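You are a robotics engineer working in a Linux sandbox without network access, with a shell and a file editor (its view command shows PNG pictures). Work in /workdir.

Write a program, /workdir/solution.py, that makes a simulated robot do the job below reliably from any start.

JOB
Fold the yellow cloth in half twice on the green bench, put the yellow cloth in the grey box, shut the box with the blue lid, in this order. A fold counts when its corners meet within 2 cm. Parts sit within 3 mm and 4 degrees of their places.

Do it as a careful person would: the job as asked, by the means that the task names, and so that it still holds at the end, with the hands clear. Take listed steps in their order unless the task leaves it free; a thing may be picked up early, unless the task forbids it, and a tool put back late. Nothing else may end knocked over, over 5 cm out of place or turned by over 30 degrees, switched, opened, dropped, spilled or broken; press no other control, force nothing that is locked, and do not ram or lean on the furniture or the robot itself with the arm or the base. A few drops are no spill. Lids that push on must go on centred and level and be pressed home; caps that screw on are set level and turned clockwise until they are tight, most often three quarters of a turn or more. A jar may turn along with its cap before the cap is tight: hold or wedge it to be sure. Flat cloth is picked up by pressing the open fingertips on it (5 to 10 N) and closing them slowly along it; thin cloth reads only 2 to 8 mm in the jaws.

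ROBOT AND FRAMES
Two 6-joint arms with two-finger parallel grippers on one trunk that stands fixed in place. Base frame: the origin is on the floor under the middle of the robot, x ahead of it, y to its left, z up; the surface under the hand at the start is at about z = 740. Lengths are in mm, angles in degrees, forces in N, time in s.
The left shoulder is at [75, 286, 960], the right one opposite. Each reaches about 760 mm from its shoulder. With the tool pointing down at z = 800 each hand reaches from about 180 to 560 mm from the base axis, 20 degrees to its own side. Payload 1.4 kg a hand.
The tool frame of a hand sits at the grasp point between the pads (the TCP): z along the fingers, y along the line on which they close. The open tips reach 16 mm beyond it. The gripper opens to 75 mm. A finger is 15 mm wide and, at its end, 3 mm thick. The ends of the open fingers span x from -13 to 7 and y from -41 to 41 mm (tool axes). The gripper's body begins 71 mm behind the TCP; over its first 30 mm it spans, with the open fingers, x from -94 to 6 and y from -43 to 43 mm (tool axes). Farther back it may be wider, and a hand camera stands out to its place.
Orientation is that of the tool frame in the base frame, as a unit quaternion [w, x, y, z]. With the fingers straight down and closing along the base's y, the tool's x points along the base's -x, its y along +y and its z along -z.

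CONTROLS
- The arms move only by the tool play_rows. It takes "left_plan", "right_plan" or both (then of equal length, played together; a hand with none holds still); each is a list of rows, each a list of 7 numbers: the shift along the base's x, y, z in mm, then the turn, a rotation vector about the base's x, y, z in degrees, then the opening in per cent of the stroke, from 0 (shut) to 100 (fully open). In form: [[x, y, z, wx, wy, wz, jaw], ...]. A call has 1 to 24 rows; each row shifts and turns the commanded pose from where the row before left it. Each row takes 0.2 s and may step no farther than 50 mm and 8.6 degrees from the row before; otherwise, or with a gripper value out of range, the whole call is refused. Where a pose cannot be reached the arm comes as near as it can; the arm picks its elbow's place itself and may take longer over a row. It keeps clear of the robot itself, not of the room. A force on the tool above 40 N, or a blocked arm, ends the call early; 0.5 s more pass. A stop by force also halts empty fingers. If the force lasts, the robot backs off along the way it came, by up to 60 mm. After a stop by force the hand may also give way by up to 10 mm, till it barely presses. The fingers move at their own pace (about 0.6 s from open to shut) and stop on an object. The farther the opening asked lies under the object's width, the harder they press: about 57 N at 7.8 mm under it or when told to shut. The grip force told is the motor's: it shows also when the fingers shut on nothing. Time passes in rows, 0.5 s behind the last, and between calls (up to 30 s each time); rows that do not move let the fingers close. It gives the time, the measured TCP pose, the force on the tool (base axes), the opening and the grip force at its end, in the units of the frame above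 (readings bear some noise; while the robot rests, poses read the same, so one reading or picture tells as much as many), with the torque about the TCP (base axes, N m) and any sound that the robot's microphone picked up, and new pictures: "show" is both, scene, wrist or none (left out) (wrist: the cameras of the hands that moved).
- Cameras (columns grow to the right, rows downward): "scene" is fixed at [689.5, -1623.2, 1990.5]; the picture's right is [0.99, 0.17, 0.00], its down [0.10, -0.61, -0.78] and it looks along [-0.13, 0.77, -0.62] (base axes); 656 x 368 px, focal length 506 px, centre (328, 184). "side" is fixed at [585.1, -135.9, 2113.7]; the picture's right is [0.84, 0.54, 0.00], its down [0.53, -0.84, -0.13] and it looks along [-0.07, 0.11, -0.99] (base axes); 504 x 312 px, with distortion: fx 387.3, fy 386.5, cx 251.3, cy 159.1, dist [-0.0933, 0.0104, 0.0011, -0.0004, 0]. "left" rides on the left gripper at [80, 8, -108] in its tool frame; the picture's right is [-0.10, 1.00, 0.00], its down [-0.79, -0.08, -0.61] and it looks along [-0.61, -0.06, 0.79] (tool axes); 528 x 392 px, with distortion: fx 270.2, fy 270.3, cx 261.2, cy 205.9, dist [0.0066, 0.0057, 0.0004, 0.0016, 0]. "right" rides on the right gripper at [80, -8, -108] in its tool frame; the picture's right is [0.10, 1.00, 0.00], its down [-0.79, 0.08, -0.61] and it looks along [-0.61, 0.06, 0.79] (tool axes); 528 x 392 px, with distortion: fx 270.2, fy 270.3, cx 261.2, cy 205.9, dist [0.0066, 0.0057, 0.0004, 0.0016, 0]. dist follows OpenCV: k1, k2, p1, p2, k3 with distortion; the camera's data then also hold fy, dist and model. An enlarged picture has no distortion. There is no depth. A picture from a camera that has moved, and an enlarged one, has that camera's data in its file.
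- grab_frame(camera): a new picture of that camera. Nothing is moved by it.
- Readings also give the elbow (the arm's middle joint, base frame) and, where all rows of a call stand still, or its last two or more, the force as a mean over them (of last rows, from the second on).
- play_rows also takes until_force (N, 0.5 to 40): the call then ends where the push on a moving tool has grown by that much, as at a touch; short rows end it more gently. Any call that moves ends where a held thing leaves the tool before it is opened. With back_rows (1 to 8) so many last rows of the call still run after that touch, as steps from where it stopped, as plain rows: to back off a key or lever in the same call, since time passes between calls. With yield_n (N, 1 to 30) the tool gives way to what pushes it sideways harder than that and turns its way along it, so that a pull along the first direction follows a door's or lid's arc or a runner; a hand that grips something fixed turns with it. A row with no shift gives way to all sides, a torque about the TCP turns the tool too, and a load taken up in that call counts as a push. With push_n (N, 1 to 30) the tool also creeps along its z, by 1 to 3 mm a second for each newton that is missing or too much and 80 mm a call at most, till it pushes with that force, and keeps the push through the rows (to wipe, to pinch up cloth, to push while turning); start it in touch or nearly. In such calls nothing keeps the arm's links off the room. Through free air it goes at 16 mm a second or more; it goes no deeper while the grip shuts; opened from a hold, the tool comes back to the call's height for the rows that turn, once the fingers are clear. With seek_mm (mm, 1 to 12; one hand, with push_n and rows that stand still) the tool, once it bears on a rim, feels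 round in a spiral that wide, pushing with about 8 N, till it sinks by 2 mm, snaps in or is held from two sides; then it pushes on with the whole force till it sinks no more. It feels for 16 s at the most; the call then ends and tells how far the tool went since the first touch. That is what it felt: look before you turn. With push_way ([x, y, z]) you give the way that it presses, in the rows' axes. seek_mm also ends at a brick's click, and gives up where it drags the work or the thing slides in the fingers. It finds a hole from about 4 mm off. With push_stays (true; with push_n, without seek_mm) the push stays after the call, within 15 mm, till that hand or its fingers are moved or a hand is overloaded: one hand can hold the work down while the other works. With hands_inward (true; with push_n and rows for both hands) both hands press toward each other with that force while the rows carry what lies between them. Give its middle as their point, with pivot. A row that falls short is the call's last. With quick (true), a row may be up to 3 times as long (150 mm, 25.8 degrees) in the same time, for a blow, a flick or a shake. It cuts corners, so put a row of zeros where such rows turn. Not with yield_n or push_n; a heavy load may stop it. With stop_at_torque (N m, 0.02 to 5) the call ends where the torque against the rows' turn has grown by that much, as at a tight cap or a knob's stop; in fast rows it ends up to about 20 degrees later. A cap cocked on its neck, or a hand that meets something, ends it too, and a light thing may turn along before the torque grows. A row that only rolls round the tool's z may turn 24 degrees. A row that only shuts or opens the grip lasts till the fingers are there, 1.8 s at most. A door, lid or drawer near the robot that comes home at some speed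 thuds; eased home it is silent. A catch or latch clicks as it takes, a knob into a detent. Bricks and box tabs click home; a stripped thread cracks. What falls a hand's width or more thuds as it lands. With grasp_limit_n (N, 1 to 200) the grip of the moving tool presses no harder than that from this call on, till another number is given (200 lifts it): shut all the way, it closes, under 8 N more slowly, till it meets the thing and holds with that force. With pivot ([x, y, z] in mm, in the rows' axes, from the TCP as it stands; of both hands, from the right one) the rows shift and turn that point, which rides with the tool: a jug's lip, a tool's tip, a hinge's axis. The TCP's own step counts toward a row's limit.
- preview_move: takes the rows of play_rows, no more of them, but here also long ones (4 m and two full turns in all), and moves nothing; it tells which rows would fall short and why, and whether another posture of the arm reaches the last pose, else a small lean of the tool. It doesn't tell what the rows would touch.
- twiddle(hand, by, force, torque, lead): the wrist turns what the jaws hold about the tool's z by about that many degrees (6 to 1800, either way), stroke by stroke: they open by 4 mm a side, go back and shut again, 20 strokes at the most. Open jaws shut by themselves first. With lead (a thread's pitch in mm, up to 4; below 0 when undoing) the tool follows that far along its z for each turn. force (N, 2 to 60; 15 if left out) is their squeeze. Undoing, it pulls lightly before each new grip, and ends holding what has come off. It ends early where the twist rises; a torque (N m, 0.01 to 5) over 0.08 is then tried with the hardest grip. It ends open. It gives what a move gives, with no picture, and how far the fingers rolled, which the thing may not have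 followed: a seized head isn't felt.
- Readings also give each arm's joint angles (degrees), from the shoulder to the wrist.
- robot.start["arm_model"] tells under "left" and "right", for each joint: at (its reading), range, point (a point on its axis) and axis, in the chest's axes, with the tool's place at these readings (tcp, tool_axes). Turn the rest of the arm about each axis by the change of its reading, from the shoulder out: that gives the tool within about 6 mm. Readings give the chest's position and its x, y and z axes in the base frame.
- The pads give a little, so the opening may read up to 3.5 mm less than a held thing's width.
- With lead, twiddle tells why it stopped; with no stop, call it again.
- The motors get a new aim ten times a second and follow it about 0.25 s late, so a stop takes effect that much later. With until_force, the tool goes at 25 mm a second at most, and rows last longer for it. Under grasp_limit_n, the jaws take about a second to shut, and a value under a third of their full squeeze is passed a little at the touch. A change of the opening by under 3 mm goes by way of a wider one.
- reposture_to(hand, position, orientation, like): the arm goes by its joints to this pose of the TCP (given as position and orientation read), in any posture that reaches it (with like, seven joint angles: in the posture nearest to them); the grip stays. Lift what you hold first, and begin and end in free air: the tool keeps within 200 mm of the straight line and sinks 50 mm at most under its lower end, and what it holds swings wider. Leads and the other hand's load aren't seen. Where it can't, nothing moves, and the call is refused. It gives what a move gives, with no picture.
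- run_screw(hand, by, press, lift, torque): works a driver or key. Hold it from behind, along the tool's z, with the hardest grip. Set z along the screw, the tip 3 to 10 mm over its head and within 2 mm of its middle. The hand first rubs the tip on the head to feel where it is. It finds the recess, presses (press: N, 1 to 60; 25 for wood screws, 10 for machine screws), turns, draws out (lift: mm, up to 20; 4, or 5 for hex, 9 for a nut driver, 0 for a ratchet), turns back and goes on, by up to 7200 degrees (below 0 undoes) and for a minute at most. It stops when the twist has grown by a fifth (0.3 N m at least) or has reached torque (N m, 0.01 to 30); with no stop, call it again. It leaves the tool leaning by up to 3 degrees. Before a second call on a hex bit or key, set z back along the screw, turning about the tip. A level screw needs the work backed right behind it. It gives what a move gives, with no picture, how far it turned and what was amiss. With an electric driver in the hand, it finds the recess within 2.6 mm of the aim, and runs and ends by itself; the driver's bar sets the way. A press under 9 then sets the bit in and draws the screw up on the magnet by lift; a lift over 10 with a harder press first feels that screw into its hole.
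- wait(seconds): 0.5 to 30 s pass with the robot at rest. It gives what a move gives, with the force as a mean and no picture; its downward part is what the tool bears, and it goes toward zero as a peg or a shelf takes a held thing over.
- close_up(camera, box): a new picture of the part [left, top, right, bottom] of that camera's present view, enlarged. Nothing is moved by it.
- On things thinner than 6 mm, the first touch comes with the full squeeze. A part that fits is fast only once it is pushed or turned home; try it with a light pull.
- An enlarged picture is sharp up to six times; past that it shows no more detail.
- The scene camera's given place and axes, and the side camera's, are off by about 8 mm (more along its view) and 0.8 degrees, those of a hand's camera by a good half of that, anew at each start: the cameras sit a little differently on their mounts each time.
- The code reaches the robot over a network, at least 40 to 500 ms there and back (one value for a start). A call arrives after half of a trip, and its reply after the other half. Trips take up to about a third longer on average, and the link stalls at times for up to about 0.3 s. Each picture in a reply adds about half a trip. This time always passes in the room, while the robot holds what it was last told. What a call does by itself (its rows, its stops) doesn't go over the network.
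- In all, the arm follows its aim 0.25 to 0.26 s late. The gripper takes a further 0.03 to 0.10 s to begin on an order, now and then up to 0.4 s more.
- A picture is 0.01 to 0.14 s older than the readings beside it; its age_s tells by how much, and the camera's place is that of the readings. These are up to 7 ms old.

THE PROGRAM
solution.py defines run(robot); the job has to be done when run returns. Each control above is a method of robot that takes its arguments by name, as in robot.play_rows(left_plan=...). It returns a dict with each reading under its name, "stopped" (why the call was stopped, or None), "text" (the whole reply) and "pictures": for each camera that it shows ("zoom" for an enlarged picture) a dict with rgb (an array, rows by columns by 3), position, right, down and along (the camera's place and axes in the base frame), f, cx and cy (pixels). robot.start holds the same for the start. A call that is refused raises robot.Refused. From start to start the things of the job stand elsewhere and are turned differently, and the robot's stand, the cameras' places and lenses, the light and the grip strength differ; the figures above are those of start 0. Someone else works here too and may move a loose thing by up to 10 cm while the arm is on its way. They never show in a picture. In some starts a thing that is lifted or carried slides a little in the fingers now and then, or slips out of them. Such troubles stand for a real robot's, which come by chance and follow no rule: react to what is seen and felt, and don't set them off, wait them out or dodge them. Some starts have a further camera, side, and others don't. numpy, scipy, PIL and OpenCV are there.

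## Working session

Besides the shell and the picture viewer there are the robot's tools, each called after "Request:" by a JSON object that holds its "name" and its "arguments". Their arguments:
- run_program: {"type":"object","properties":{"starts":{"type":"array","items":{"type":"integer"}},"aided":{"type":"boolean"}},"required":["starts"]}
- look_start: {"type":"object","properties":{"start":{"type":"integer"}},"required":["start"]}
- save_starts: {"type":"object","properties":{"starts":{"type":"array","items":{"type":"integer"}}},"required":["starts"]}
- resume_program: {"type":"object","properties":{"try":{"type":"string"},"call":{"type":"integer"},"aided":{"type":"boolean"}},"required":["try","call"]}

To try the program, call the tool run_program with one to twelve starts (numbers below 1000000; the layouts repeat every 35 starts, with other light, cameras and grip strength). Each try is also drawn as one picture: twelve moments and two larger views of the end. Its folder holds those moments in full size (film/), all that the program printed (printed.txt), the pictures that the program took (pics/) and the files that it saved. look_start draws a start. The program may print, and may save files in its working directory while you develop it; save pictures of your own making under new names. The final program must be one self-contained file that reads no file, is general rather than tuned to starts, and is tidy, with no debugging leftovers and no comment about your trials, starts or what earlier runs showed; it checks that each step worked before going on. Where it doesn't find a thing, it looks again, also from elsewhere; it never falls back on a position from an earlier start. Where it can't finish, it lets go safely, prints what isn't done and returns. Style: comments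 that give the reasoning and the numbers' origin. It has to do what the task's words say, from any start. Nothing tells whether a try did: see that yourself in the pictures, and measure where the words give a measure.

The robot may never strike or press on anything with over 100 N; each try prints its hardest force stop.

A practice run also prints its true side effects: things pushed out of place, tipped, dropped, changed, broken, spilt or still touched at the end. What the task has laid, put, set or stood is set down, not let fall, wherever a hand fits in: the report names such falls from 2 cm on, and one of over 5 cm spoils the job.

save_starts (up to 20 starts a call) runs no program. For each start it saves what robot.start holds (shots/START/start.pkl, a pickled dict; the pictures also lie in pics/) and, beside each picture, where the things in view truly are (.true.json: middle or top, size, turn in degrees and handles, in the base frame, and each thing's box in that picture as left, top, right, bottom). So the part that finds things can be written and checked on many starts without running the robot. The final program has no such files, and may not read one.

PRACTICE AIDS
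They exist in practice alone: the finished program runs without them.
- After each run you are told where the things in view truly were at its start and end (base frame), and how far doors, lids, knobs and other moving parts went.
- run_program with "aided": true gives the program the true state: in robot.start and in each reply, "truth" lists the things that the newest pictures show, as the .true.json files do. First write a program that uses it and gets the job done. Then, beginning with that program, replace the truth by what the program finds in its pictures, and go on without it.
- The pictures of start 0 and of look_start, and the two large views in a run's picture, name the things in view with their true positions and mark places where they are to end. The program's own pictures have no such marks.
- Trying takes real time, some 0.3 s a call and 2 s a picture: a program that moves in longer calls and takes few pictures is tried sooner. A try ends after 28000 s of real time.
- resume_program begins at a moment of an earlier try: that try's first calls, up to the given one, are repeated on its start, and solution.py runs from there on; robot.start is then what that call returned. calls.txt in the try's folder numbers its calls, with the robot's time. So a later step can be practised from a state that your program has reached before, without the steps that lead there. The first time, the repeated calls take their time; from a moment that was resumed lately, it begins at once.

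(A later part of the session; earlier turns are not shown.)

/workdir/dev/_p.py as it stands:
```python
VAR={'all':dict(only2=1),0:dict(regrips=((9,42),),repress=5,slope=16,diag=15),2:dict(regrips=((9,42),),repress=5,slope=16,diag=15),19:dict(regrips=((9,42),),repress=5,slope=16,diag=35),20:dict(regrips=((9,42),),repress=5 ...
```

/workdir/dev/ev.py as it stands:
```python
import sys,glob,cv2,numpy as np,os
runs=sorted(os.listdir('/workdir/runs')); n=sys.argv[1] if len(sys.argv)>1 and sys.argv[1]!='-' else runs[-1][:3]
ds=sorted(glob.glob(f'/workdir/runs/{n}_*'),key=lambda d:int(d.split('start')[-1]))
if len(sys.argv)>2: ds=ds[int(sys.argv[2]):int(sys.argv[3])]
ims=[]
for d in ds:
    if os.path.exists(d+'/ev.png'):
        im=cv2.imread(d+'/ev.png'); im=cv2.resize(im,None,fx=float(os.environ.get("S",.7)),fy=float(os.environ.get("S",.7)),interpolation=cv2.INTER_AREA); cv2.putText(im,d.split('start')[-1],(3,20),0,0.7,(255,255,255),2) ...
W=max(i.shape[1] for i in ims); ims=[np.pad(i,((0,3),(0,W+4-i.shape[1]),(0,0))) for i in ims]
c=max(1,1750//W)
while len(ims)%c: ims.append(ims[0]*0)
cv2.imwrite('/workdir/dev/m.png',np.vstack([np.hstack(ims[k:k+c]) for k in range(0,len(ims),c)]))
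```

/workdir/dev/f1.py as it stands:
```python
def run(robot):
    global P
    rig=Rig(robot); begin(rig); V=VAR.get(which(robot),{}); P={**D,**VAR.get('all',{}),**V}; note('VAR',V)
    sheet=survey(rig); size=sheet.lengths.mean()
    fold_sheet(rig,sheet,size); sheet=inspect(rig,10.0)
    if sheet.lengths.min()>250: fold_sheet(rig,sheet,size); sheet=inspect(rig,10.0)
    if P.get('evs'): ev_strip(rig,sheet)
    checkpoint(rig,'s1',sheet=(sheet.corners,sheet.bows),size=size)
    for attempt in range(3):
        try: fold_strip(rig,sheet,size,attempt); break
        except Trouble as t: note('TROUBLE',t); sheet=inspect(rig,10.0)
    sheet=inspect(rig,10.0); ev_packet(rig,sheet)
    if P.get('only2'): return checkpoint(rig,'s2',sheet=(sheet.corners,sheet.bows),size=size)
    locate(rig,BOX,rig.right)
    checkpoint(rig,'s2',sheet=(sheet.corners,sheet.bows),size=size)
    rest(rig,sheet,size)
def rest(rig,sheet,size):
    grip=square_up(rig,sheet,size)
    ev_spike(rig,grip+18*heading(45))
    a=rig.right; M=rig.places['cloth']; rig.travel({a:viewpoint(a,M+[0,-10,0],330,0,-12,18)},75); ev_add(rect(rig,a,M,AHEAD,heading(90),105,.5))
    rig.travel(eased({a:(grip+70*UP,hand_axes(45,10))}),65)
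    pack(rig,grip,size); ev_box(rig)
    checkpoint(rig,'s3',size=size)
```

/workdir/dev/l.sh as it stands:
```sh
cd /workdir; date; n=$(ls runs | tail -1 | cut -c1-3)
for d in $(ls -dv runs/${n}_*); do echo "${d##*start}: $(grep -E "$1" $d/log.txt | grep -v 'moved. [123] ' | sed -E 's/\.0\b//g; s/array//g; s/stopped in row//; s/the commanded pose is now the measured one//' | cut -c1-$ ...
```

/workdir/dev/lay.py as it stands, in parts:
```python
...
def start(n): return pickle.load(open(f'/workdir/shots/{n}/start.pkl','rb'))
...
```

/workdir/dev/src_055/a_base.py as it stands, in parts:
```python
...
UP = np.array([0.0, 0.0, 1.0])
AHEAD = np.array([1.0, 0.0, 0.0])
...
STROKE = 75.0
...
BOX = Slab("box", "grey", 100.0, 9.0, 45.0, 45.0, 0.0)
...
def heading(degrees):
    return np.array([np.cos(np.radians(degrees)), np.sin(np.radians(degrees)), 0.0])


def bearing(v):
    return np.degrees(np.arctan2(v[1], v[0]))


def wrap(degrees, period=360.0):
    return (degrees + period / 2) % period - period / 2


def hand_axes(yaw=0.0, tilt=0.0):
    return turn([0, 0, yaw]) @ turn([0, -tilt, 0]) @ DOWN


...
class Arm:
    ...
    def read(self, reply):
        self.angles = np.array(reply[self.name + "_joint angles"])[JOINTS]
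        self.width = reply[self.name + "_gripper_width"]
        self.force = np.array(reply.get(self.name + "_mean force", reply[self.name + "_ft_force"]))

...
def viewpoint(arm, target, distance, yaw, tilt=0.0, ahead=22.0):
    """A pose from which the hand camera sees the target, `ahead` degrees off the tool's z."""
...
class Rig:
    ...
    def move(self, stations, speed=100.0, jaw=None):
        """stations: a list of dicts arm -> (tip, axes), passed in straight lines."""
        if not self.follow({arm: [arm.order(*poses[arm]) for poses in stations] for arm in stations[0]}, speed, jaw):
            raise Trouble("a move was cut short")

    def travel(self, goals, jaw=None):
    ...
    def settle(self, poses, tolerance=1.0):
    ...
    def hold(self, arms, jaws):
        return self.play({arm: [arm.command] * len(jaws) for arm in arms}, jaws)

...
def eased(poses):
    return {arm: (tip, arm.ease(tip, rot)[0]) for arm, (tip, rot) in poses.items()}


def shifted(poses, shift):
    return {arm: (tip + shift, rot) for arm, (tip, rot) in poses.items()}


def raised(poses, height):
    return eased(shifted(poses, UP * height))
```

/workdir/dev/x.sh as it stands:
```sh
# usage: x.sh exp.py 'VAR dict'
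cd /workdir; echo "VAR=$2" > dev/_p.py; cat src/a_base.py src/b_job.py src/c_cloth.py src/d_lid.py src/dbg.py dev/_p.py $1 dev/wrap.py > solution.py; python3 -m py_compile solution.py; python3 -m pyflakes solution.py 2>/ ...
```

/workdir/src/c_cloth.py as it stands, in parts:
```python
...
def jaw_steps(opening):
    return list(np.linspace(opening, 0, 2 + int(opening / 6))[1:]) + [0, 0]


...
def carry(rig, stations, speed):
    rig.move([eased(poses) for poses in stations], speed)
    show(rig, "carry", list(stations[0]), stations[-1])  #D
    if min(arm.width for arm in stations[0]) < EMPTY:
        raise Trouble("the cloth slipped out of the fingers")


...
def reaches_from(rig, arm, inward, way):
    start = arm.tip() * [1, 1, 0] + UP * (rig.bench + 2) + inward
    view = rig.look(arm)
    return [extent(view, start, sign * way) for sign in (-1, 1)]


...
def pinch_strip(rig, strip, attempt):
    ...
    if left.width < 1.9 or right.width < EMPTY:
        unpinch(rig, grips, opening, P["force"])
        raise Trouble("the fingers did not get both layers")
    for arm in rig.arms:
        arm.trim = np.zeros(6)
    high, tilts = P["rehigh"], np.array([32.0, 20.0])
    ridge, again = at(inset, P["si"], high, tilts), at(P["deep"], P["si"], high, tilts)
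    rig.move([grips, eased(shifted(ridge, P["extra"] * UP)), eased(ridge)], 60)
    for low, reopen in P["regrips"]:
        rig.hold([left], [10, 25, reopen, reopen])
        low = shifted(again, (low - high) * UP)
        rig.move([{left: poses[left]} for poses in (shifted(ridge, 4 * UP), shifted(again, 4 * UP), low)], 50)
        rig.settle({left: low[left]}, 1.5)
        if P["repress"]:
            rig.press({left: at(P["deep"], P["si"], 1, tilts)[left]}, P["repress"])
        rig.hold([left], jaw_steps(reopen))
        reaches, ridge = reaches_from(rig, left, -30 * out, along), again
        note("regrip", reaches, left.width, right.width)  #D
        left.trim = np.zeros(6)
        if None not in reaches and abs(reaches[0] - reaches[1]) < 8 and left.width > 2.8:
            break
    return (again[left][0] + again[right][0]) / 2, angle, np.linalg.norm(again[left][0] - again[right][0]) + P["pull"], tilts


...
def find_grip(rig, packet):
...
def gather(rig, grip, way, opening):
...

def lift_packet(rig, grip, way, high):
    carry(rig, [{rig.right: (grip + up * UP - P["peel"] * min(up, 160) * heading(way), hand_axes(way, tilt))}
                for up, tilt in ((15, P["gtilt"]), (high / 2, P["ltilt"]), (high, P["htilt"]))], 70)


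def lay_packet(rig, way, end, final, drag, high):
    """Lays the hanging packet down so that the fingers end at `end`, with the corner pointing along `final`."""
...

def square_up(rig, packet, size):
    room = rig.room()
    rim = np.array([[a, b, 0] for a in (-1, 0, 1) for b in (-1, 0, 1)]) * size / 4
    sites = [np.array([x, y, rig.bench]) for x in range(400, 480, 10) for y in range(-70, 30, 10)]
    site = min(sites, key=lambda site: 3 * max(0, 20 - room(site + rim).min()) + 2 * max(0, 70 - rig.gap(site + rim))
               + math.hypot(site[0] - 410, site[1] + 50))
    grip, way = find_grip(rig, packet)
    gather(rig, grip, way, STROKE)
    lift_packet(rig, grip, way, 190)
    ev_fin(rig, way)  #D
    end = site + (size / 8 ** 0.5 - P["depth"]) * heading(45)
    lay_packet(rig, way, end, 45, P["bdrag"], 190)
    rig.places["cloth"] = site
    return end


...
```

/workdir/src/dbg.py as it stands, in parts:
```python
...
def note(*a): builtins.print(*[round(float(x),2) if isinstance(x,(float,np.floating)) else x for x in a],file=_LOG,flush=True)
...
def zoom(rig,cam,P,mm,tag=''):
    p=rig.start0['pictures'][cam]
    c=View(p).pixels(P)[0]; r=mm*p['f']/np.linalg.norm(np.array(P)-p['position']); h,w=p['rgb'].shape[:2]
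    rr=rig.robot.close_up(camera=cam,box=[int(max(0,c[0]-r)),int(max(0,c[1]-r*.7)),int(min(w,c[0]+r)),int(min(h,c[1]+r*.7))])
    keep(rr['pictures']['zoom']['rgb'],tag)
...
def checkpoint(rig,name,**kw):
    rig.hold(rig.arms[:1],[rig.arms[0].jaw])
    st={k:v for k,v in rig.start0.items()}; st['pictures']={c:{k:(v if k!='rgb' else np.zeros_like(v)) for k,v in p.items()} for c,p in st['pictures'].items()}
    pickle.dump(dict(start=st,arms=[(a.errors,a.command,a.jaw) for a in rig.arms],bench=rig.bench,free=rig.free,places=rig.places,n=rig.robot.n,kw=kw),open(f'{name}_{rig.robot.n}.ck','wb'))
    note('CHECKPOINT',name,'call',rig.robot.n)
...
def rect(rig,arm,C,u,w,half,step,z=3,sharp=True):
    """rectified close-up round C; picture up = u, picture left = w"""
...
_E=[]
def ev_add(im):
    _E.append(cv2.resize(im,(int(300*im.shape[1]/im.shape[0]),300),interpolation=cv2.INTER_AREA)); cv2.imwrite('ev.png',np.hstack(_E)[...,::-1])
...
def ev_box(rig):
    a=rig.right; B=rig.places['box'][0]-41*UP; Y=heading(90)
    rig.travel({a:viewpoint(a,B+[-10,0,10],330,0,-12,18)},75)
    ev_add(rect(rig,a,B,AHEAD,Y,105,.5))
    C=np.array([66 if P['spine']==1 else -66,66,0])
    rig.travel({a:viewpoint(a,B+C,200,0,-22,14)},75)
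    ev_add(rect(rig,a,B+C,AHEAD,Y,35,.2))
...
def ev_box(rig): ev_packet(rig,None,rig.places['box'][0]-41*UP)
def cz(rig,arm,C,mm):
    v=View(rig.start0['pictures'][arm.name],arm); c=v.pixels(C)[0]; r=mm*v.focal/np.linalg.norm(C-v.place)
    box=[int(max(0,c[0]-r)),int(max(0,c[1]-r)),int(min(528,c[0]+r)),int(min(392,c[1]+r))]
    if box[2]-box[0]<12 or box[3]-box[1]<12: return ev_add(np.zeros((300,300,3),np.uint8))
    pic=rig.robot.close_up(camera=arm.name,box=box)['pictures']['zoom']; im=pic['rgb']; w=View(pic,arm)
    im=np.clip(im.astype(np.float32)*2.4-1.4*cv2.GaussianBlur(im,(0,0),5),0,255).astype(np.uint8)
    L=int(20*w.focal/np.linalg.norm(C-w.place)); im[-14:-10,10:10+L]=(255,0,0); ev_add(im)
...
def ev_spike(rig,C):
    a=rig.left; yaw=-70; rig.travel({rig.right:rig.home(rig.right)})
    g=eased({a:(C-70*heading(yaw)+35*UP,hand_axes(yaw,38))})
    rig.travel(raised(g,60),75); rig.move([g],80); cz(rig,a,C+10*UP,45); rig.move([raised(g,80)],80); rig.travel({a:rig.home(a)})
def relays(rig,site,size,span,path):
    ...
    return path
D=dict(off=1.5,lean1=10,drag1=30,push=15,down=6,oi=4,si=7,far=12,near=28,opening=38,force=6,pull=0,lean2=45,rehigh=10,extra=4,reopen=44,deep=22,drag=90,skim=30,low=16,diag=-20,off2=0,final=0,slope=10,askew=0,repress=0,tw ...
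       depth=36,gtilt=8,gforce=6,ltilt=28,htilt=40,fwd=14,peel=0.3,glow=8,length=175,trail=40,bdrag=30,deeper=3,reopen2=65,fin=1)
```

Request:
{"name": "run_program", "arguments": {"starts": [0,2,19,20,24,14,9,12,13,3,21,25], "aided": true}}

```text
start 0: the program ran to its end; ended at 129 s after 77 calls; force stops 0; side effects: none; picture: runs/059_start0/film.png
truly, at the start (base frame, mm): yellow cloth middle [379.0, -26.0, 741.0]; green bench top [549.0, 0.0, 740.0], turned -90.0 degrees; box top [400.0, -320.0, 744.0], turned -90.0 degrees; blue lid middle [392.0, 344.0, 758.0], turned -119.0 degrees; grey box middle [400.0, -320.0, 762.0], turned -90.0 degrees
truly, at the end (base frame, mm): yellow cloth middle [456.0, 10.0, 749.0]; green bench top [549.0, 0.0, 740.0], turned -90.0 degrees; box top [400.0, -320.0, 744.0], turned -90.0 degrees; blue lid middle [392.0, 344.0, 758.0], turned -119.0 degrees; grey box middle [400.0, -320.0, 762.0], turned -90.0 degrees

start 2: the program ran to its end; ended at 114 s after 78 calls; force stops 0; side effects: none; picture: runs/059_start2/film.png
truly, at the start (base frame, mm): yellow cloth middle [447.0, -26.0, 741.0]; green bench top [549.0, -50.0, 740.0], turned -90.0 degrees; box top [400.0, -370.0, 744.0], turned -90.0 degrees; blue lid middle [412.0, 326.0, 758.0], turned -103.0 degrees; grey box middle [400.0, -370.0, 762.0], turned -90.0 degrees
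truly, at the end (base frame, mm): yellow cloth middle [435.0, -17.0, 747.0]; green bench top [549.0, -50.0, 740.0], turned -90.0 degrees; box top [400.0, -370.0, 744.0], turned -90.0 degrees; blue lid middle [412.0, 326.0, 758.0], turned -103.0 degrees; grey box middle [400.0, -370.0, 762.0], turned -90.0 degrees

start 19: the program ran to its end; ended at 153 s after 93 calls; force stops 0; side effects: none; picture: runs/059_start19/film.png
truly, at the start (base frame, mm): yellow cloth middle [464.0, -10.0, 741.0]; green bench top [649.0, -50.0, 740.0], turned -90.0 degrees; box top [500.0, -370.0, 744.0], turned -90.0 degrees; blue lid middle [498.0, 382.0, 758.0], turned -126.0 degrees; grey box middle [500.0, -370.0, 762.0], turned -90.0 degrees
truly, at the end (base frame, mm): yellow cloth middle [459.0, -14.0, 748.0]; green bench top [649.0, -50.0, 740.0], turned -90.0 degrees; box top [500.0, -370.0, 744.0], turned -90.0 degrees; blue lid middle [498.0, 382.0, 758.0], turned -126.0 degrees; grey box middle [500.0, -370.0, 762.0], turned -90.0 degrees

start 20: the program ran to its end; ended at 176 s after 100 calls; force stops 0; side effects: none; picture: runs/059_start20/film.png
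truly, at the start (base frame, mm): yellow cloth middle [449.0, 33.0, 741.0]; green bench top [549.0, 0.0, 740.0], turned -90.0 degrees; box top [400.0, -320.0, 744.0], turned -90.0 degrees; blue lid middle [538.0, 372.0, 758.0], turned 163.0 degrees; grey box middle [400.0, -320.0, 762.0], turned -90.0 degrees
truly, at the end (base frame, mm): yellow cloth middle [422.0, 23.0, 744.0]; green bench top [549.0, 0.0, 740.0], turned -90.0 degrees; box top [400.0, -320.0, 744.0], turned -90.0 degrees; blue lid middle [538.0, 372.0, 758.0], turned 163.0 degrees; grey box middle [400.0, -320.0, 762.0], turned -90.0 degrees

start 24: the program ran to its end; ended at 149 s after 76 calls; force stops 0; side effects: none; picture: runs/059_start24/film.png
truly, at the start (base frame, mm): yellow cloth middle [454.0, -19.0, 741.0]; green bench top [599.0, 0.0, 740.0], turned -90.0 degrees; box top [450.0, -320.0, 744.0], turned -90.0 degrees; blue lid middle [629.0, 313.0, 758.0], turned -155.0 degrees; grey box middle [450.0, -320.0, 762.0], turned -90.0 degrees
truly, at the end (base frame, mm): yellow cloth middle [445.0, 20.0, 747.0]; green bench top [599.0, 0.0, 740.0], turned -90.0 degrees; box top [450.0, -320.0, 744.0], turned -90.0 degrees; blue lid middle [629.0, 313.0, 758.0], turned -155.0 degrees; grey box middle [450.0, -320.0, 762.0], turned -90.0 degrees

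start 14: the program ran to its end; ended at 123 s after 75 calls; force stops 0; side effects: none; picture: runs/059_start14/film.png
truly, at the start (base frame, mm): yellow cloth middle [416.0, -40.0, 741.0]; green bench top [549.0, -50.0, 740.0], turned -90.0 degrees; box top [400.0, -370.0, 744.0], turned -90.0 degrees; blue lid middle [440.0, 389.0, 758.0], turned -97.0 degrees; grey box middle [400.0, -370.0, 762.0], turned -90.0 degrees
truly, at the end (base frame, mm): yellow cloth middle [440.0, -2.0, 745.0]; green bench top [549.0, -50.0, 740.0], turned -90.0 degrees; box top [400.0, -370.0, 744.0], turned -90.0 degrees; blue lid middle [440.0, 389.0, 758.0], turned -97.0 degrees; grey box middle [400.0, -370.0, 762.0], turned -90.0 degrees

start 9: the program ran to its end; ended at 127 s after 75 calls; force stops 0; side effects: none; picture: runs/059_start9/film.png
truly, at the start (base frame, mm): yellow cloth middle [396.0, -46.0, 741.0]; green bench top [549.0, 0.0, 740.0], turned -90.0 degrees; box top [400.0, -320.0, 744.0], turned -90.0 degrees; blue lid middle [459.0, 301.0, 758.0], turned -161.0 degrees; grey box middle [400.0, -320.0, 762.0], turned -90.0 degrees
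truly, at the end (base frame, mm): yellow cloth middle [435.0, 10.0, 746.0]; green bench top [549.0, 0.0, 740.0], turned -90.0 degrees; box top [400.0, -320.0, 744.0], turned -90.0 degrees; blue lid middle [459.0, 301.0, 758.0], turned -161.0 degrees; grey box middle [400.0, -320.0, 762.0], turned -90.0 degrees

start 12: the program ran to its end; ended at 129 s after 77 calls; force stops 0; side effects: none; picture: runs/059_start12/film.png
truly, at the start (base frame, mm): yellow cloth middle [458.0, -19.0, 741.0]; green bench top [599.0, 0.0, 740.0], turned -90.0 degrees; box top [450.0, -320.0, 744.0], turned -90.0 degrees; blue lid middle [472.0, 371.0, 758.0], turned 111.0 degrees; grey box middle [450.0, -320.0, 762.0], turned -90.0 degrees
truly, at the end (base frame, mm): yellow cloth middle [447.0, 19.0, 745.0]; green bench top [599.0, 0.0, 740.0], turned -90.0 degrees; box top [450.0, -320.0, 744.0], turned -90.0 degrees; blue lid middle [472.0, 371.0, 758.0], turned 111.0 degrees; grey box middle [450.0, -320.0, 762.0], turned -90.0 degrees

start 13: the program ran to its end; ended at 139 s after 75 calls; force stops 0; side effects: none; picture: runs/059_start13/film.png
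truly, at the start (base frame, mm): yellow cloth middle [426.0, -17.0, 741.0]; green bench top [599.0, 0.0, 740.0], turned -90.0 degrees; box top [450.0, -320.0, 744.0], turned -90.0 degrees; blue lid middle [504.0, 355.0, 758.0], turned 124.0 degrees; grey box middle [450.0, -320.0, 762.0], turned -90.0 degrees
truly, at the end (base frame, mm): yellow cloth middle [426.0, -3.0, 746.0]; green bench top [599.0, 0.0, 740.0], turned -90.0 degrees; box top [450.0, -320.0, 744.0], turned -90.0 degrees; blue lid middle [504.0, 355.0, 758.0], turned 124.0 degrees; grey box middle [450.0, -320.0, 762.0], turned -90.0 degrees

start 3: the program ran to its end; ended at 138 s after 76 calls; force stops 0; side effects: none; picture: runs/059_start3/film.png
truly, at the start (base frame, mm): yellow cloth middle [392.0, 21.0, 741.0]; green bench top [549.0, 0.0, 740.0], turned -90.0 degrees; box top [400.0, -320.0, 744.0], turned -90.0 degrees; blue lid middle [432.0, 356.0, 758.0], turned 54.0 degrees; grey box middle [400.0, -320.0, 762.0], turned -90.0 degrees
truly, at the end (base frame, mm): yellow cloth middle [440.0, 27.0, 746.0]; green bench top [549.0, 0.0, 740.0], turned -90.0 degrees; box top [400.0, -320.0, 744.0], turned -90.0 degrees; blue lid middle [432.0, 356.0, 758.0], turned 54.0 degrees; grey box middle [400.0, -320.0, 762.0], turned -90.0 degrees

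start 21: the program ran to its end; ended at 121 s after 76 calls; force stops 0; side effects: none; picture: runs/059_start21/film.png
truly, at the start (base frame, mm): yellow cloth middle [493.0, -42.0, 741.0]; green bench top [599.0, 0.0, 740.0], turned -90.0 degrees; box top [450.0, -320.0, 744.0], turned -90.0 degrees; blue lid middle [443.0, 329.0, 758.0], turned 66.0 degrees; grey box middle [450.0, -320.0, 762.0], turned -90.0 degrees
truly, at the end (base frame, mm): yellow cloth middle [451.0, -16.0, 746.0]; green bench top [599.0, 0.0, 740.0], turned -90.0 degrees; box top [450.0, -320.0, 744.0], turned -90.0 degrees; blue lid middle [443.0, 329.0, 758.0], turned 66.0 degrees; grey box middle [450.0, -320.0, 762.0], turned -90.0 degrees

start 25: the program ran to its end; ended at 119 s after 73 calls; force stops 0; side effects: none; picture: runs/059_start25/film.png
truly, at the start (base frame, mm): yellow cloth middle [417.0, -14.0, 741.0]; green bench top [599.0, 0.0, 740.0], turned -90.0 degrees; box top [450.0, -320.0, 744.0], turned -90.0 degrees; blue lid middle [407.0, 409.0, 758.0], turned 102.0 degrees; grey box middle [450.0, -320.0, 762.0], turned -90.0 degrees
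truly, at the end (base frame, mm): yellow cloth middle [422.0, 10.0, 745.0]; green bench top [599.0, 0.0, 740.0], turned -90.0 degrees; box top [450.0, -320.0, 744.0], turned -90.0 degrees; blue lid middle [407.0, 409.0, 758.0], turned 102.0 degrees; grey box middle [450.0, -320.0, 762.0], turned -90.0 degrees
```

```bash
cd /workdir && bash dev/l.sh 'TROUBLE|extents|regrip |moved.*box'; S=.9 python3 dev/ev.py
```

```text
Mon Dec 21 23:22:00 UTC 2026
0: extents [[130, 133], [134, 139]] 2.4 1.6|regrip [129, 117] 5.1 1.6|
2: extents [[134, 131], [135, None]] 2.5 2.8|regrip [125, 117] 3.7 1.9|
3: extents [[141, 132], [131, None]] 6.1 5.6|regrip [124, 123] 5.2 2.1|
9: extents [[134, 132], [128, 133]] 3.2 2|regrip [123, 123] 4.7 1.8|
12: extents [[135, 131], [131, 140]] 2.2 1.9|regrip [124, 122] 5 1.9|
13: extents [[136, 131], [131, 144]] 2.5 2.4|regrip [125, 121] 5.4 2.1|
14: extents [[138, 133], [132, 136]] 3.1 1.8|regrip [124, 118] 6.5 1.8|
19: extents [[131, 133], [132, 141]] 1.8 1.6|TROUBLE the fingers did not get both layers|extents [[133, 134], [131, 138]] 6.5 1.8|regrip [126, 123] 3.2 1.8|
20: extents [[139, 132], [133, None]] 1.8 1.8|TROUBLE the fingers did not get both layers|extents [[136, 129], [133, 133]] 3.5 2|regrip [129, 121] 4.2 2.1|
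21: extents [[136, 132], [133, 140]] 2.8 1.8|regrip [136, 127] 3.3 1.8|
24: extents [[135, 133], [132, 136]] 2.4 1.9|regrip [133, 122] 3.2 1.9|
25: extents [[137, 132], [130, None]] 2.6 1.9|regrip [125, 123] 4.6 1.9|
```

View /workdir/dev/m.png

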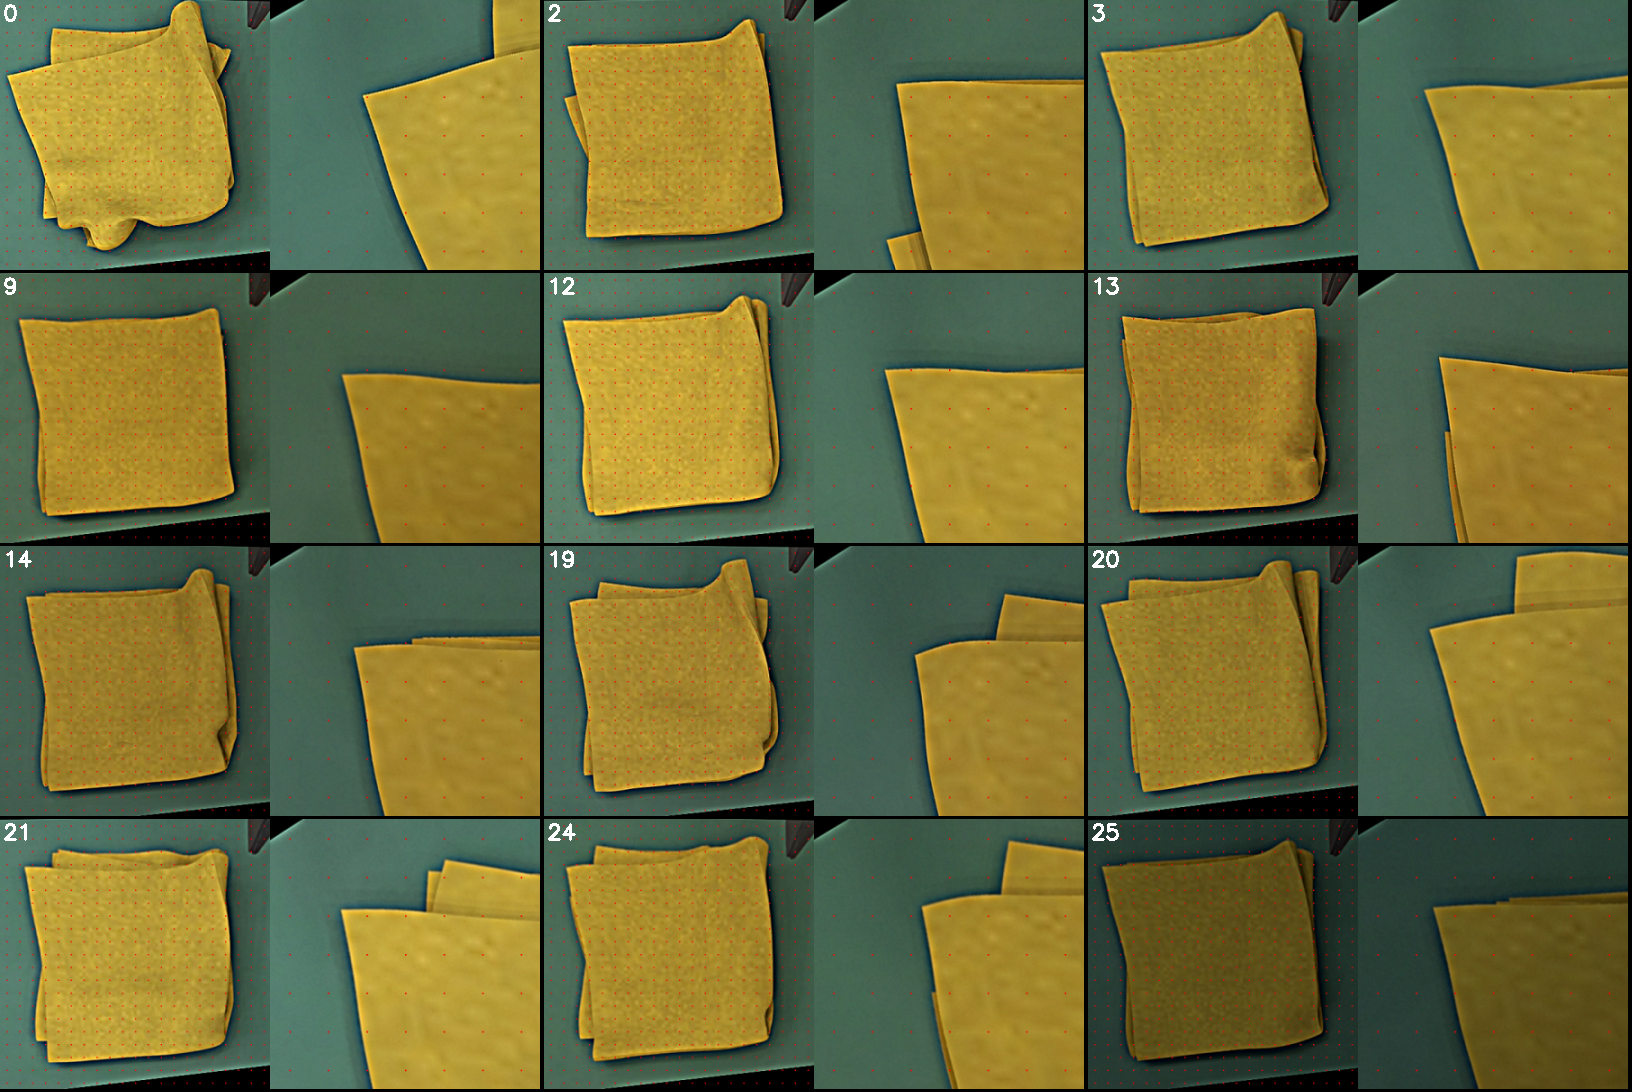

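```bash
cd /workdir && python3 - <<'E'
s=open('src/c_cloth.py').read()
i=s.index('    for low, reopen in P["regrips"]'); j=s.index('    return (again[left][0] + again[right][0]) / 2')
s=s[:i]+'''    reopen = P["reopen"]
    rig.hold([left], [10, 25, reopen, reopen])
    low = shifted(again, (P["relow"] - high) * UP + P["reshift"] * along)
    rig.move([{left: poses[left]} for poses in (shifted(ridge, 4 * UP), shifted(again, 4 * UP), low)], 50)
    rig.settle({left: low[left]}, 1.5)
    rig.hold([left], jaw_steps(reopen))
    note("regrip", reaches_from(rig, left, -30 * out, along), left.width, right.width)  #D
    left.trim = np.zeros(6)
'''+s[j:]
i=s.index('def square_up')
s=s[:i]+'''def square_up(rig, packet):
    arm = rig.right
    grip, way = find_grip(rig, packet)
    gather(rig, grip, way, STROKE)
    poses = {arm: (grip, hand_axes(way, P["gtilt"]))}
    if P["wiggle"]:
        carry(rig, [shifted(poses, up * UP + out * heading(way)) for up, out in ((15, 0), (P["wiggle"], -0.25 * P["wiggle"]), (15, 10), (6, 20))], 60)
        grip = grip + 20 * heading(way)
        poses = shifted(poses, 20 * heading(way))
    rig.hold([arm], [8, 16, 24, 32, 40, 40])
    rig.move([raised(poses, 40), raised(poses, 80)], 60)
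    return grip, way


def pack(rig, grip, way, size):
    box = rig.places["box"]
    gather(rig, grip - P["deeper"] * heading(way), way, P["reopen2"])
    lift_packet(rig, grip, way, 225)
    final = 45 + wrap(bearing(box[1][:, 0]), 90)
    end = box[0] - UP * (BOX.depth - 4) + (size / 8 ** 0.5 - P["depth"] + P["fwd"]) * heading(final)
    lay_packet(rig, way, end, final, 0, 222)
'''
open('src/c_cloth.py','w').write(s)
s=open('src/dbg.py').read()
s=s.replace("repress=0,","relow=6,reshift=0,wiggle=0,").replace("reopen=44","reopen=54").replace("regrips=((6,54),(4,44),(4,54)),","").replace("diag=-20","diag=-10").replace("depth=36","depth=34").replace("ltilt=28,htilt=40","ltilt=22,htilt=10").replace("deeper=3","deeper=0")
s=s.replace("cz(rig,a,C+10*UP,45);","cz(rig,a,C+10*UP,45); _E[-1]=_E[-1][::-1,::-1];")
open('src/dbg.py','w').write(s)
s=open('dev/f1.py').read()
s=s.replace("P={**D,**VAR.get('all',{}),**V}; note('VAR',V)","R=np.random.default_rng(int(abs(robot.start['pictures']['scene']['position'][0])*1000)); V={**{k:v[R.integers(len(v))] for k,v in VAR.get('rand',{}).items()},**V}; P={**D,**VAR.get('all',{}),**V}; note('VAR',V)")
i=s.index('def rest')
s=s[:i]+'''def rest(rig,sheet,size):
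    grip,way=square_up(rig,sheet)
    a=rig.right; M=rig.places['cloth']; rig.travel({a:viewpoint(a,M+[0,-10,0],330,0,-12,18)},75); ev_add(rect(rig,a,M,AHEAD,heading(90),105,.5))
    ev_spike(rig,grip+18*heading(way))
    rig.travel(eased({a:(grip+70*UP,hand_axes(way,10))}),65)
    pack(rig,grip,way,size); ev_box(rig)
    checkpoint(rig,'s3',size=size)
'''
open('dev/f1.py','w').write(s)
E
bash dev/x.sh dev/f1.py "{'rand':dict(reshift=[-5,0,5],htilt=[0,15],wiggle=[0,0,70])}"
```

```text
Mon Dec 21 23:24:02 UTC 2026
```

Request:
{"name": "run_program", "arguments": {"starts": [24,59,94,129,19,54,89,55,90,28], "aided": true}}

```text
start 24: the program ran to its end; ended at 258 s after 115 calls; force stops 0; side effects: none; picture: runs/060_start24/film.png
truly, at the start (base frame, mm): yellow cloth middle [454.0, -19.0, 741.0]; green bench top [599.0, 0.0, 740.0], turned -90.0 degrees; box top [450.0, -320.0, 744.0], turned -90.0 degrees; blue lid middle [629.0, 313.0, 758.0], turned -155.0 degrees; grey box middle [450.0, -320.0, 762.0], turned -90.0 degrees
truly, at the end (base frame, mm): yellow cloth middle [434.0, -325.0, 766.0]; green bench top [599.0, 0.0, 740.0], turned -90.0 degrees; box top [450.0, -320.0, 744.0], turned -90.0 degrees; blue lid middle [629.0, 313.0, 758.0], turned -155.0 degrees; grey box middle [450.0, -320.0, 762.0], turned -90.0 degrees

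start 59: the program ran to its end; ended at 219 s after 117 calls; force stops 0; side effects: none; picture: runs/060_start59/film.png
truly, at the start (base frame, mm): yellow cloth middle [454.0, -19.0, 741.0]; green bench top [599.0, 0.0, 740.0], turned -90.0 degrees; box top [450.0, -320.0, 744.0], turned -90.0 degrees; blue lid middle [629.0, 313.0, 758.0], turned -155.0 degrees; grey box middle [450.0, -320.0, 762.0], turned -90.0 degrees
truly, at the end (base frame, mm): yellow cloth middle [438.0, -319.0, 761.0]; green bench top [599.0, 0.0, 740.0], turned -90.0 degrees; box top [450.0, -320.0, 744.0], turned -90.0 degrees; blue lid middle [629.0, 313.0, 758.0], turned -155.0 degrees; grey box middle [450.0, -320.0, 762.0], turned -90.0 degrees

start 94: the program ran to its end; ended at 233 s after 122 calls; force stops 0; side effects: none; picture: runs/060_start94/film.png
truly, at the start (base frame, mm): yellow cloth middle [454.0, -19.0, 741.0]; green bench top [599.0, 0.0, 740.0], turned -90.0 degrees; box top [450.0, -320.0, 744.0], turned -90.0 degrees; blue lid middle [629.0, 313.0, 758.0], turned -155.0 degrees; grey box middle [450.0, -320.0, 762.0], turned -90.0 degrees
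truly, at the end (base frame, mm): yellow cloth middle [453.0, -318.0, 763.0]; green bench top [599.0, 0.0, 740.0], turned -90.0 degrees; box top [450.0, -320.0, 744.0], turned -90.0 degrees; blue lid middle [629.0, 313.0, 758.0], turned -155.0 degrees; grey box middle [450.0, -320.0, 762.0], turned -90.0 degrees

start 129: the program ran to its end; ended at 219 s after 124 calls; force stops 0; side effects: none; picture: runs/060_start129/film.png
truly, at the start (base frame, mm): yellow cloth middle [454.0, -19.0, 741.0]; green bench top [599.0, 0.0, 740.0], turned -90.0 degrees; box top [450.0, -320.0, 744.0], turned -90.0 degrees; blue lid middle [629.0, 313.0, 758.0], turned -155.0 degrees; grey box middle [450.0, -320.0, 762.0], turned -90.0 degrees
truly, at the end (base frame, mm): yellow cloth middle [421.0, -327.0, 764.0]; green bench top [599.0, 0.0, 740.0], turned -90.0 degrees; box top [450.0, -320.0, 744.0], turned -90.0 degrees; blue lid middle [725.0, 336.0, 758.0], turned -153.0 degrees; grey box middle [450.0, -320.0, 762.0], turned -90.0 degrees

start 19: the program ran to its end; ended at 204 s after 116 calls; force stops 0; side effects: none; picture: runs/060_start19/film.png
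truly, at the start (base frame, mm): yellow cloth middle [464.0, -10.0, 741.0]; green bench top [649.0, -50.0, 740.0], turned -90.0 degrees; box top [500.0, -370.0, 744.0], turned -90.0 degrees; blue lid middle [498.0, 382.0, 758.0], turned -126.0 degrees; grey box middle [500.0, -370.0, 762.0], turned -90.0 degrees
truly, at the end (base frame, mm): yellow cloth middle [494.0, -359.0, 760.0]; green bench top [649.0, -50.0, 740.0], turned -90.0 degrees; box top [500.0, -370.0, 744.0], turned -90.0 degrees; blue lid middle [498.0, 382.0, 758.0], turned -126.0 degrees; grey box middle [500.0, -370.0, 762.0], turned -90.0 degrees

start 54: the program ran to its end; ended at 278 s after 122 calls; force stops 0; side effects: none; picture: runs/060_start54/film.png
truly, at the start (base frame, mm): yellow cloth middle [464.0, -10.0, 741.0]; green bench top [649.0, -50.0, 740.0], turned -90.0 degrees; box top [500.0, -370.0, 744.0], turned -90.0 degrees; blue lid middle [498.0, 382.0, 758.0], turned -126.0 degrees; grey box middle [500.0, -370.0, 762.0], turned -90.0 degrees
truly, at the end (base frame, mm): yellow cloth middle [499.0, -364.0, 764.0]; green bench top [649.0, -50.0, 740.0], turned -90.0 degrees; box top [500.0, -370.0, 744.0], turned -90.0 degrees; blue lid middle [498.0, 382.0, 758.0], turned -126.0 degrees; grey box middle [500.0, -370.0, 762.0], turned -90.0 degrees

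start 89: the program ran to its end; ended at 204 s after 112 calls; force stops 0; side effects: none; picture: runs/060_start89/film.png
truly, at the start (base frame, mm): yellow cloth middle [464.0, -10.0, 741.0]; green bench top [649.0, -50.0, 740.0], turned -90.0 degrees; box top [500.0, -370.0, 744.0], turned -90.0 degrees; blue lid middle [498.0, 382.0, 758.0], turned -126.0 degrees; grey box middle [500.0, -370.0, 762.0], turned -90.0 degrees
truly, at the end (base frame, mm): yellow cloth middle [480.0, -369.0, 767.0]; green bench top [649.0, -50.0, 740.0], turned -90.0 degrees; box top [500.0, -370.0, 744.0], turned -90.0 degrees; blue lid middle [498.0, 382.0, 758.0], turned -126.0 degrees; grey box middle [500.0, -370.0, 762.0], turned -90.0 degrees

start 55: the program ran to its end; ended at 240 s after 120 calls; force stops 0; side effects: none; picture: runs/060_start55/film.png
truly, at the start (base frame, mm): yellow cloth middle [449.0, 33.0, 741.0]; green bench top [549.0, 0.0, 740.0], turned -90.0 degrees; box top [400.0, -320.0, 744.0], turned -90.0 degrees; blue lid middle [538.0, 372.0, 758.0], turned 163.0 degrees; grey box middle [400.0, -320.0, 762.0], turned -90.0 degrees
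truly, at the end (base frame, mm): yellow cloth middle [394.0, -347.0, 768.0]; green bench top [549.0, 0.0, 740.0], turned -90.0 degrees; box top [400.0, -320.0, 744.0], turned -90.0 degrees; blue lid middle [538.0, 372.0, 758.0], turned 163.0 degrees; grey box middle [400.0, -320.0, 762.0], turned -90.0 degrees

start 90: the program ran to its end; ended at 291 s after 146 calls; force stops 0; side effects: none; picture: runs/060_start90/film.png
truly, at the start (base frame, mm): yellow cloth middle [449.0, 33.0, 741.0]; green bench top [549.0, 0.0, 740.0], turned -90.0 degrees; box top [400.0, -320.0, 744.0], turned -90.0 degrees; blue lid middle [538.0, 372.0, 758.0], turned 163.0 degrees; grey box middle [400.0, -320.0, 762.0], turned -90.0 degrees
truly, at the end (base frame, mm): yellow cloth middle [395.0, -333.0, 768.0]; green bench top [549.0, 0.0, 740.0], turned -90.0 degrees; box top [400.0, -320.0, 744.0], turned -90.0 degrees; blue lid middle [538.0, 372.0, 758.0], turned 163.0 degrees; grey box middle [400.0, -320.0, 762.0], turned -90.0 degrees

start 28: the program ran to its end; ended at 205 s after 121 calls; force stops 0; side effects: none; picture: runs/060_start28/film.png
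truly, at the start (base frame, mm): yellow cloth middle [524.0, 39.0, 741.0]; green bench top [699.0, 50.0, 740.0], turned -90.0 degrees; box top [550.0, -270.0, 744.0], turned -90.0 degrees; blue lid middle [567.0, 370.0, 758.0], turned -86.0 degrees; grey box middle [550.0, -270.0, 762.0], turned -90.0 degrees
truly, at the end (base frame, mm): yellow cloth middle [537.0, -282.0, 766.0]; green bench top [699.0, 50.0, 740.0], turned -90.0 degrees; box top [550.0, -270.0, 744.0], turned -90.0 degrees; blue lid middle [567.0, 370.0, 758.0], turned -86.0 degrees; grey box middle [550.0, -270.0, 762.0], turned -90.0 degrees
```

```bash
cd /workdir && bash dev/l.sh 'VAR|TROUBLE|extents|regrip |gather|moved.*box'; S=.62 python3 dev/ev.py
```

```text
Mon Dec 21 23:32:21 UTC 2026
19: VAR {'reshift': 0, 'htilt': 15, 'wiggle': 0}|extents [[132, 130], [134, None]] 2.9 5.5|regrip [123, 120] 4.1 4.9|gather 3.8|gather 5.1|
24: VAR {'reshift': 0, 'htilt': 15, 'wiggle': 0}|extents [[135, 133], [130, 133]] 2.4 2|regrip [123, 123] 3.9 2|gather 3.9|gather 4.5|
28: VAR {'reshift': -5, 'htilt': 0, 'wiggle': 0}|extents [[131, 129], [127, 124]] 2.6 1.7|regrip [119, 119] 4.5 1.7|gather 4.5|gather 4.8|
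54: VAR {'reshift': 5, 'htilt': 0, 'wiggle': 0}|extents [[133, 130], [134, 131]] 3.2 2.8|regrip [124, 119] 4.2 2|gather 3.8|gather 4.4|
55: VAR {'reshift': 5, 'htilt': 15, 'wiggle': 0}|extents [[139, 140], [132, 137]] 2 1.7|regrip [139, 120] 3.3 1.7|gather 2.5|gather 4.5|
59: VAR {'reshift': -5, 'htilt': 15, 'wiggle': 0}|extents [[136, 134], [131, 135]] 4.6 1.8|regrip [123, 127] 5.5 1.8|gather 4.1|gather 4.8|
89: VAR {'reshift': 0, 'htilt': 0, 'wiggle': 0}|extents [[133, 130], [132, None]] 2.3 2.8|regrip [122, 121] 5.3 2|gather 3.1|gather 4.4|
90: VAR {'reshift': 5, 'htilt': 15, 'wiggle': 0}|extents [[135, 133], [129, None]] 1.8 2.3|TROUBLE the fingers did not get both layers|extents [[135, 131], [130, 121]] 4.4 2.1|regrip [127, 121] 5.4 2|gather 4.1|gather 4.9|
94: VAR {'reshift': 5, 'htilt': 15, 'wiggle': 0}|extents [[132, 130], [133, None]] 2.7 6.4|regrip [133, 120] 3.5 1.9|gather 3.4|gather 4.1|
129: VAR {'reshift': 5, 'htilt': 0, 'wiggle': 0}|extents [[129, 131], [130, 134]] 2.1 2.9|regrip [127, 110] 4.5 1.9|gather 2.9|gather 2.4|
```

View /workdir/dev/m.png

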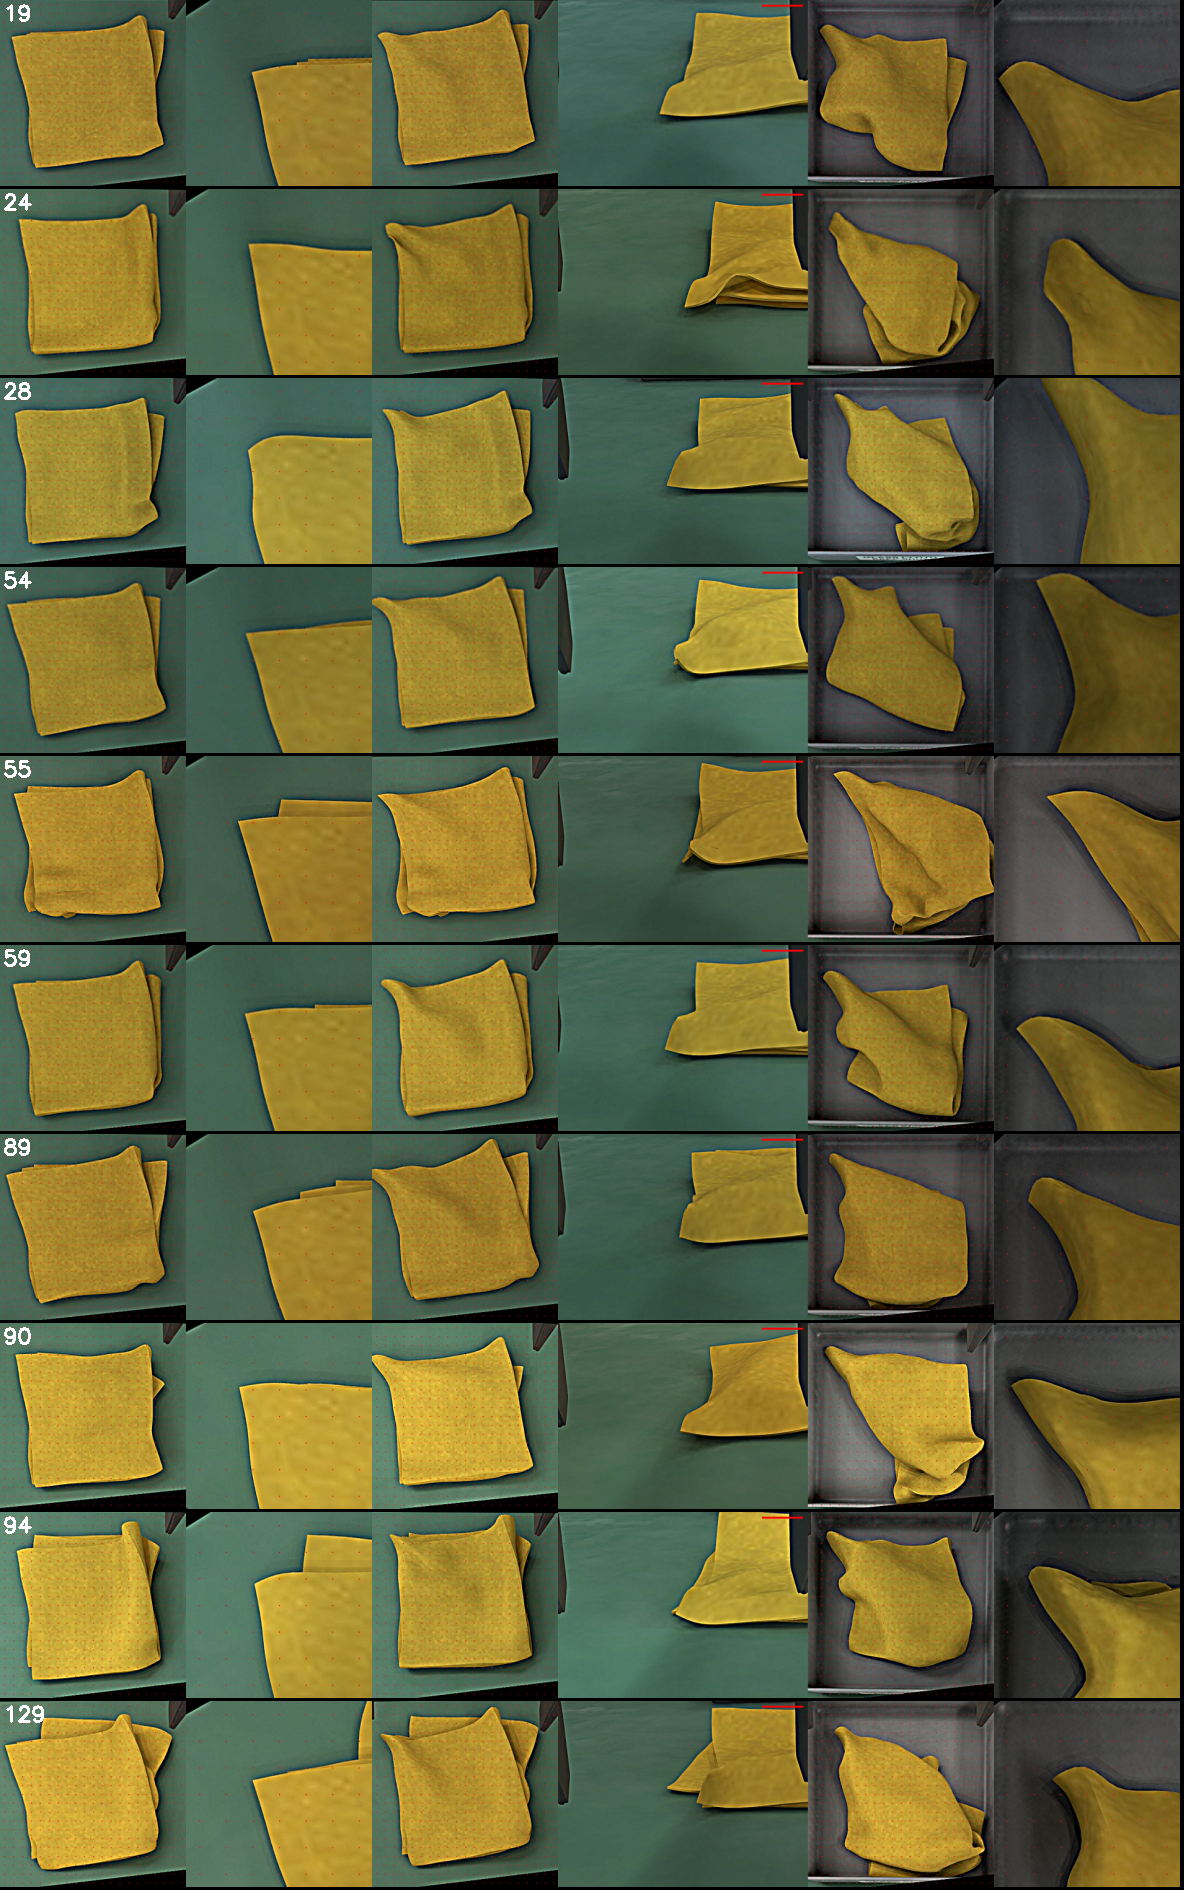

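```bash
cd /workdir && python3 - <<'E'
s=open('src/c_cloth.py').read()
i=s.index('def lift_packet'); j=s.index('def square_up')
s=s[:i]+s[j:]
i=s.index('def pack(')
s=s[:i]+'''def pack(rig, grip, way, size):
    arm, box = rig.right, rig.places["box"]
    gather(rig, grip - P["deeper"] * heading(way), way, P["reopen2"])
    final = P["entry"] + wrap(bearing(box[1][:, 0]), 90)
    middle = box[0] * [1, 1, 0] + rig.bench * UP
    path = [{arm: (middle + along * heading(final) + high * UP, hand_axes(final, P["htilt"] if high > 100 else P["ltilt"]))} for along, high in (
        (-P["out"], P["hang"]), (-P["out"], 165), (-P["out"] / 2 - 72, 110), (-135, 72), (-60, P["cross"]), (20, P["cross"] - 10), (60, 25), (P["end"], 12))]
    rise = [grip + up * UP - P["peel"] * min(up, 160) * heading(way) for up in (15, 110, P["hang"])]
    over = path[0][arm][0]
    carry(rig, [{arm: (place, hand_axes(way, tilt))} for place, tilt in zip(rise, (P["gtilt"], P["htilt"], P["htilt"]))], 70)
    carry(rig, [{arm: (rise[-1] + t * (over - rise[-1]), hand_axes(way + t * (final - way), P["htilt"]))} for t in (0.25, 0.5, 0.75, 1)], 90)
    carry(rig, path[1:5], 50)
    zoom(rig, "scene", middle - 80 * heading(final), 170, "hang")  #D
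    carry(rig, path[5:], 50)
    rig.hold([arm], [8, 14, 20, 26, 32, 32])
    rig.move([raised(path[-1], 40), raised(path[-1], 80)], 60)
'''
open('src/c_cloth.py','w').write(s)
s=open('src/dbg.py').read()
s=s.replace("reshift=0,","reshift=-3,entry=45,out=185,hang=235,cross=62,end=87,").replace("htilt=10","htilt=18")
open('src/dbg.py','w').write(s)
s=open('dev/f1.py').read()
s=s.replace("    ev_spike(rig,grip+18*heading(way))\n","    if P.get('spike'): ev_spike(rig,grip+18*heading(way))\n")
open('dev/f1.py','w').write(s)
E
bash dev/x.sh dev/f1.py "{0:dict(entry=-45,hang=170),2:dict(entry=-45,hang=170),3:dict(entry=-45,hang=170,out=220),12:dict(entry=-45,hang=170,out=220),13:dict(entry=-45,hang=170,out=220,cross=80),9:dict(cross=80),15:dict(out=220),19:dict(out=220,cross=80)}"
```

```text
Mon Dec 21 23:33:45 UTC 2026
```

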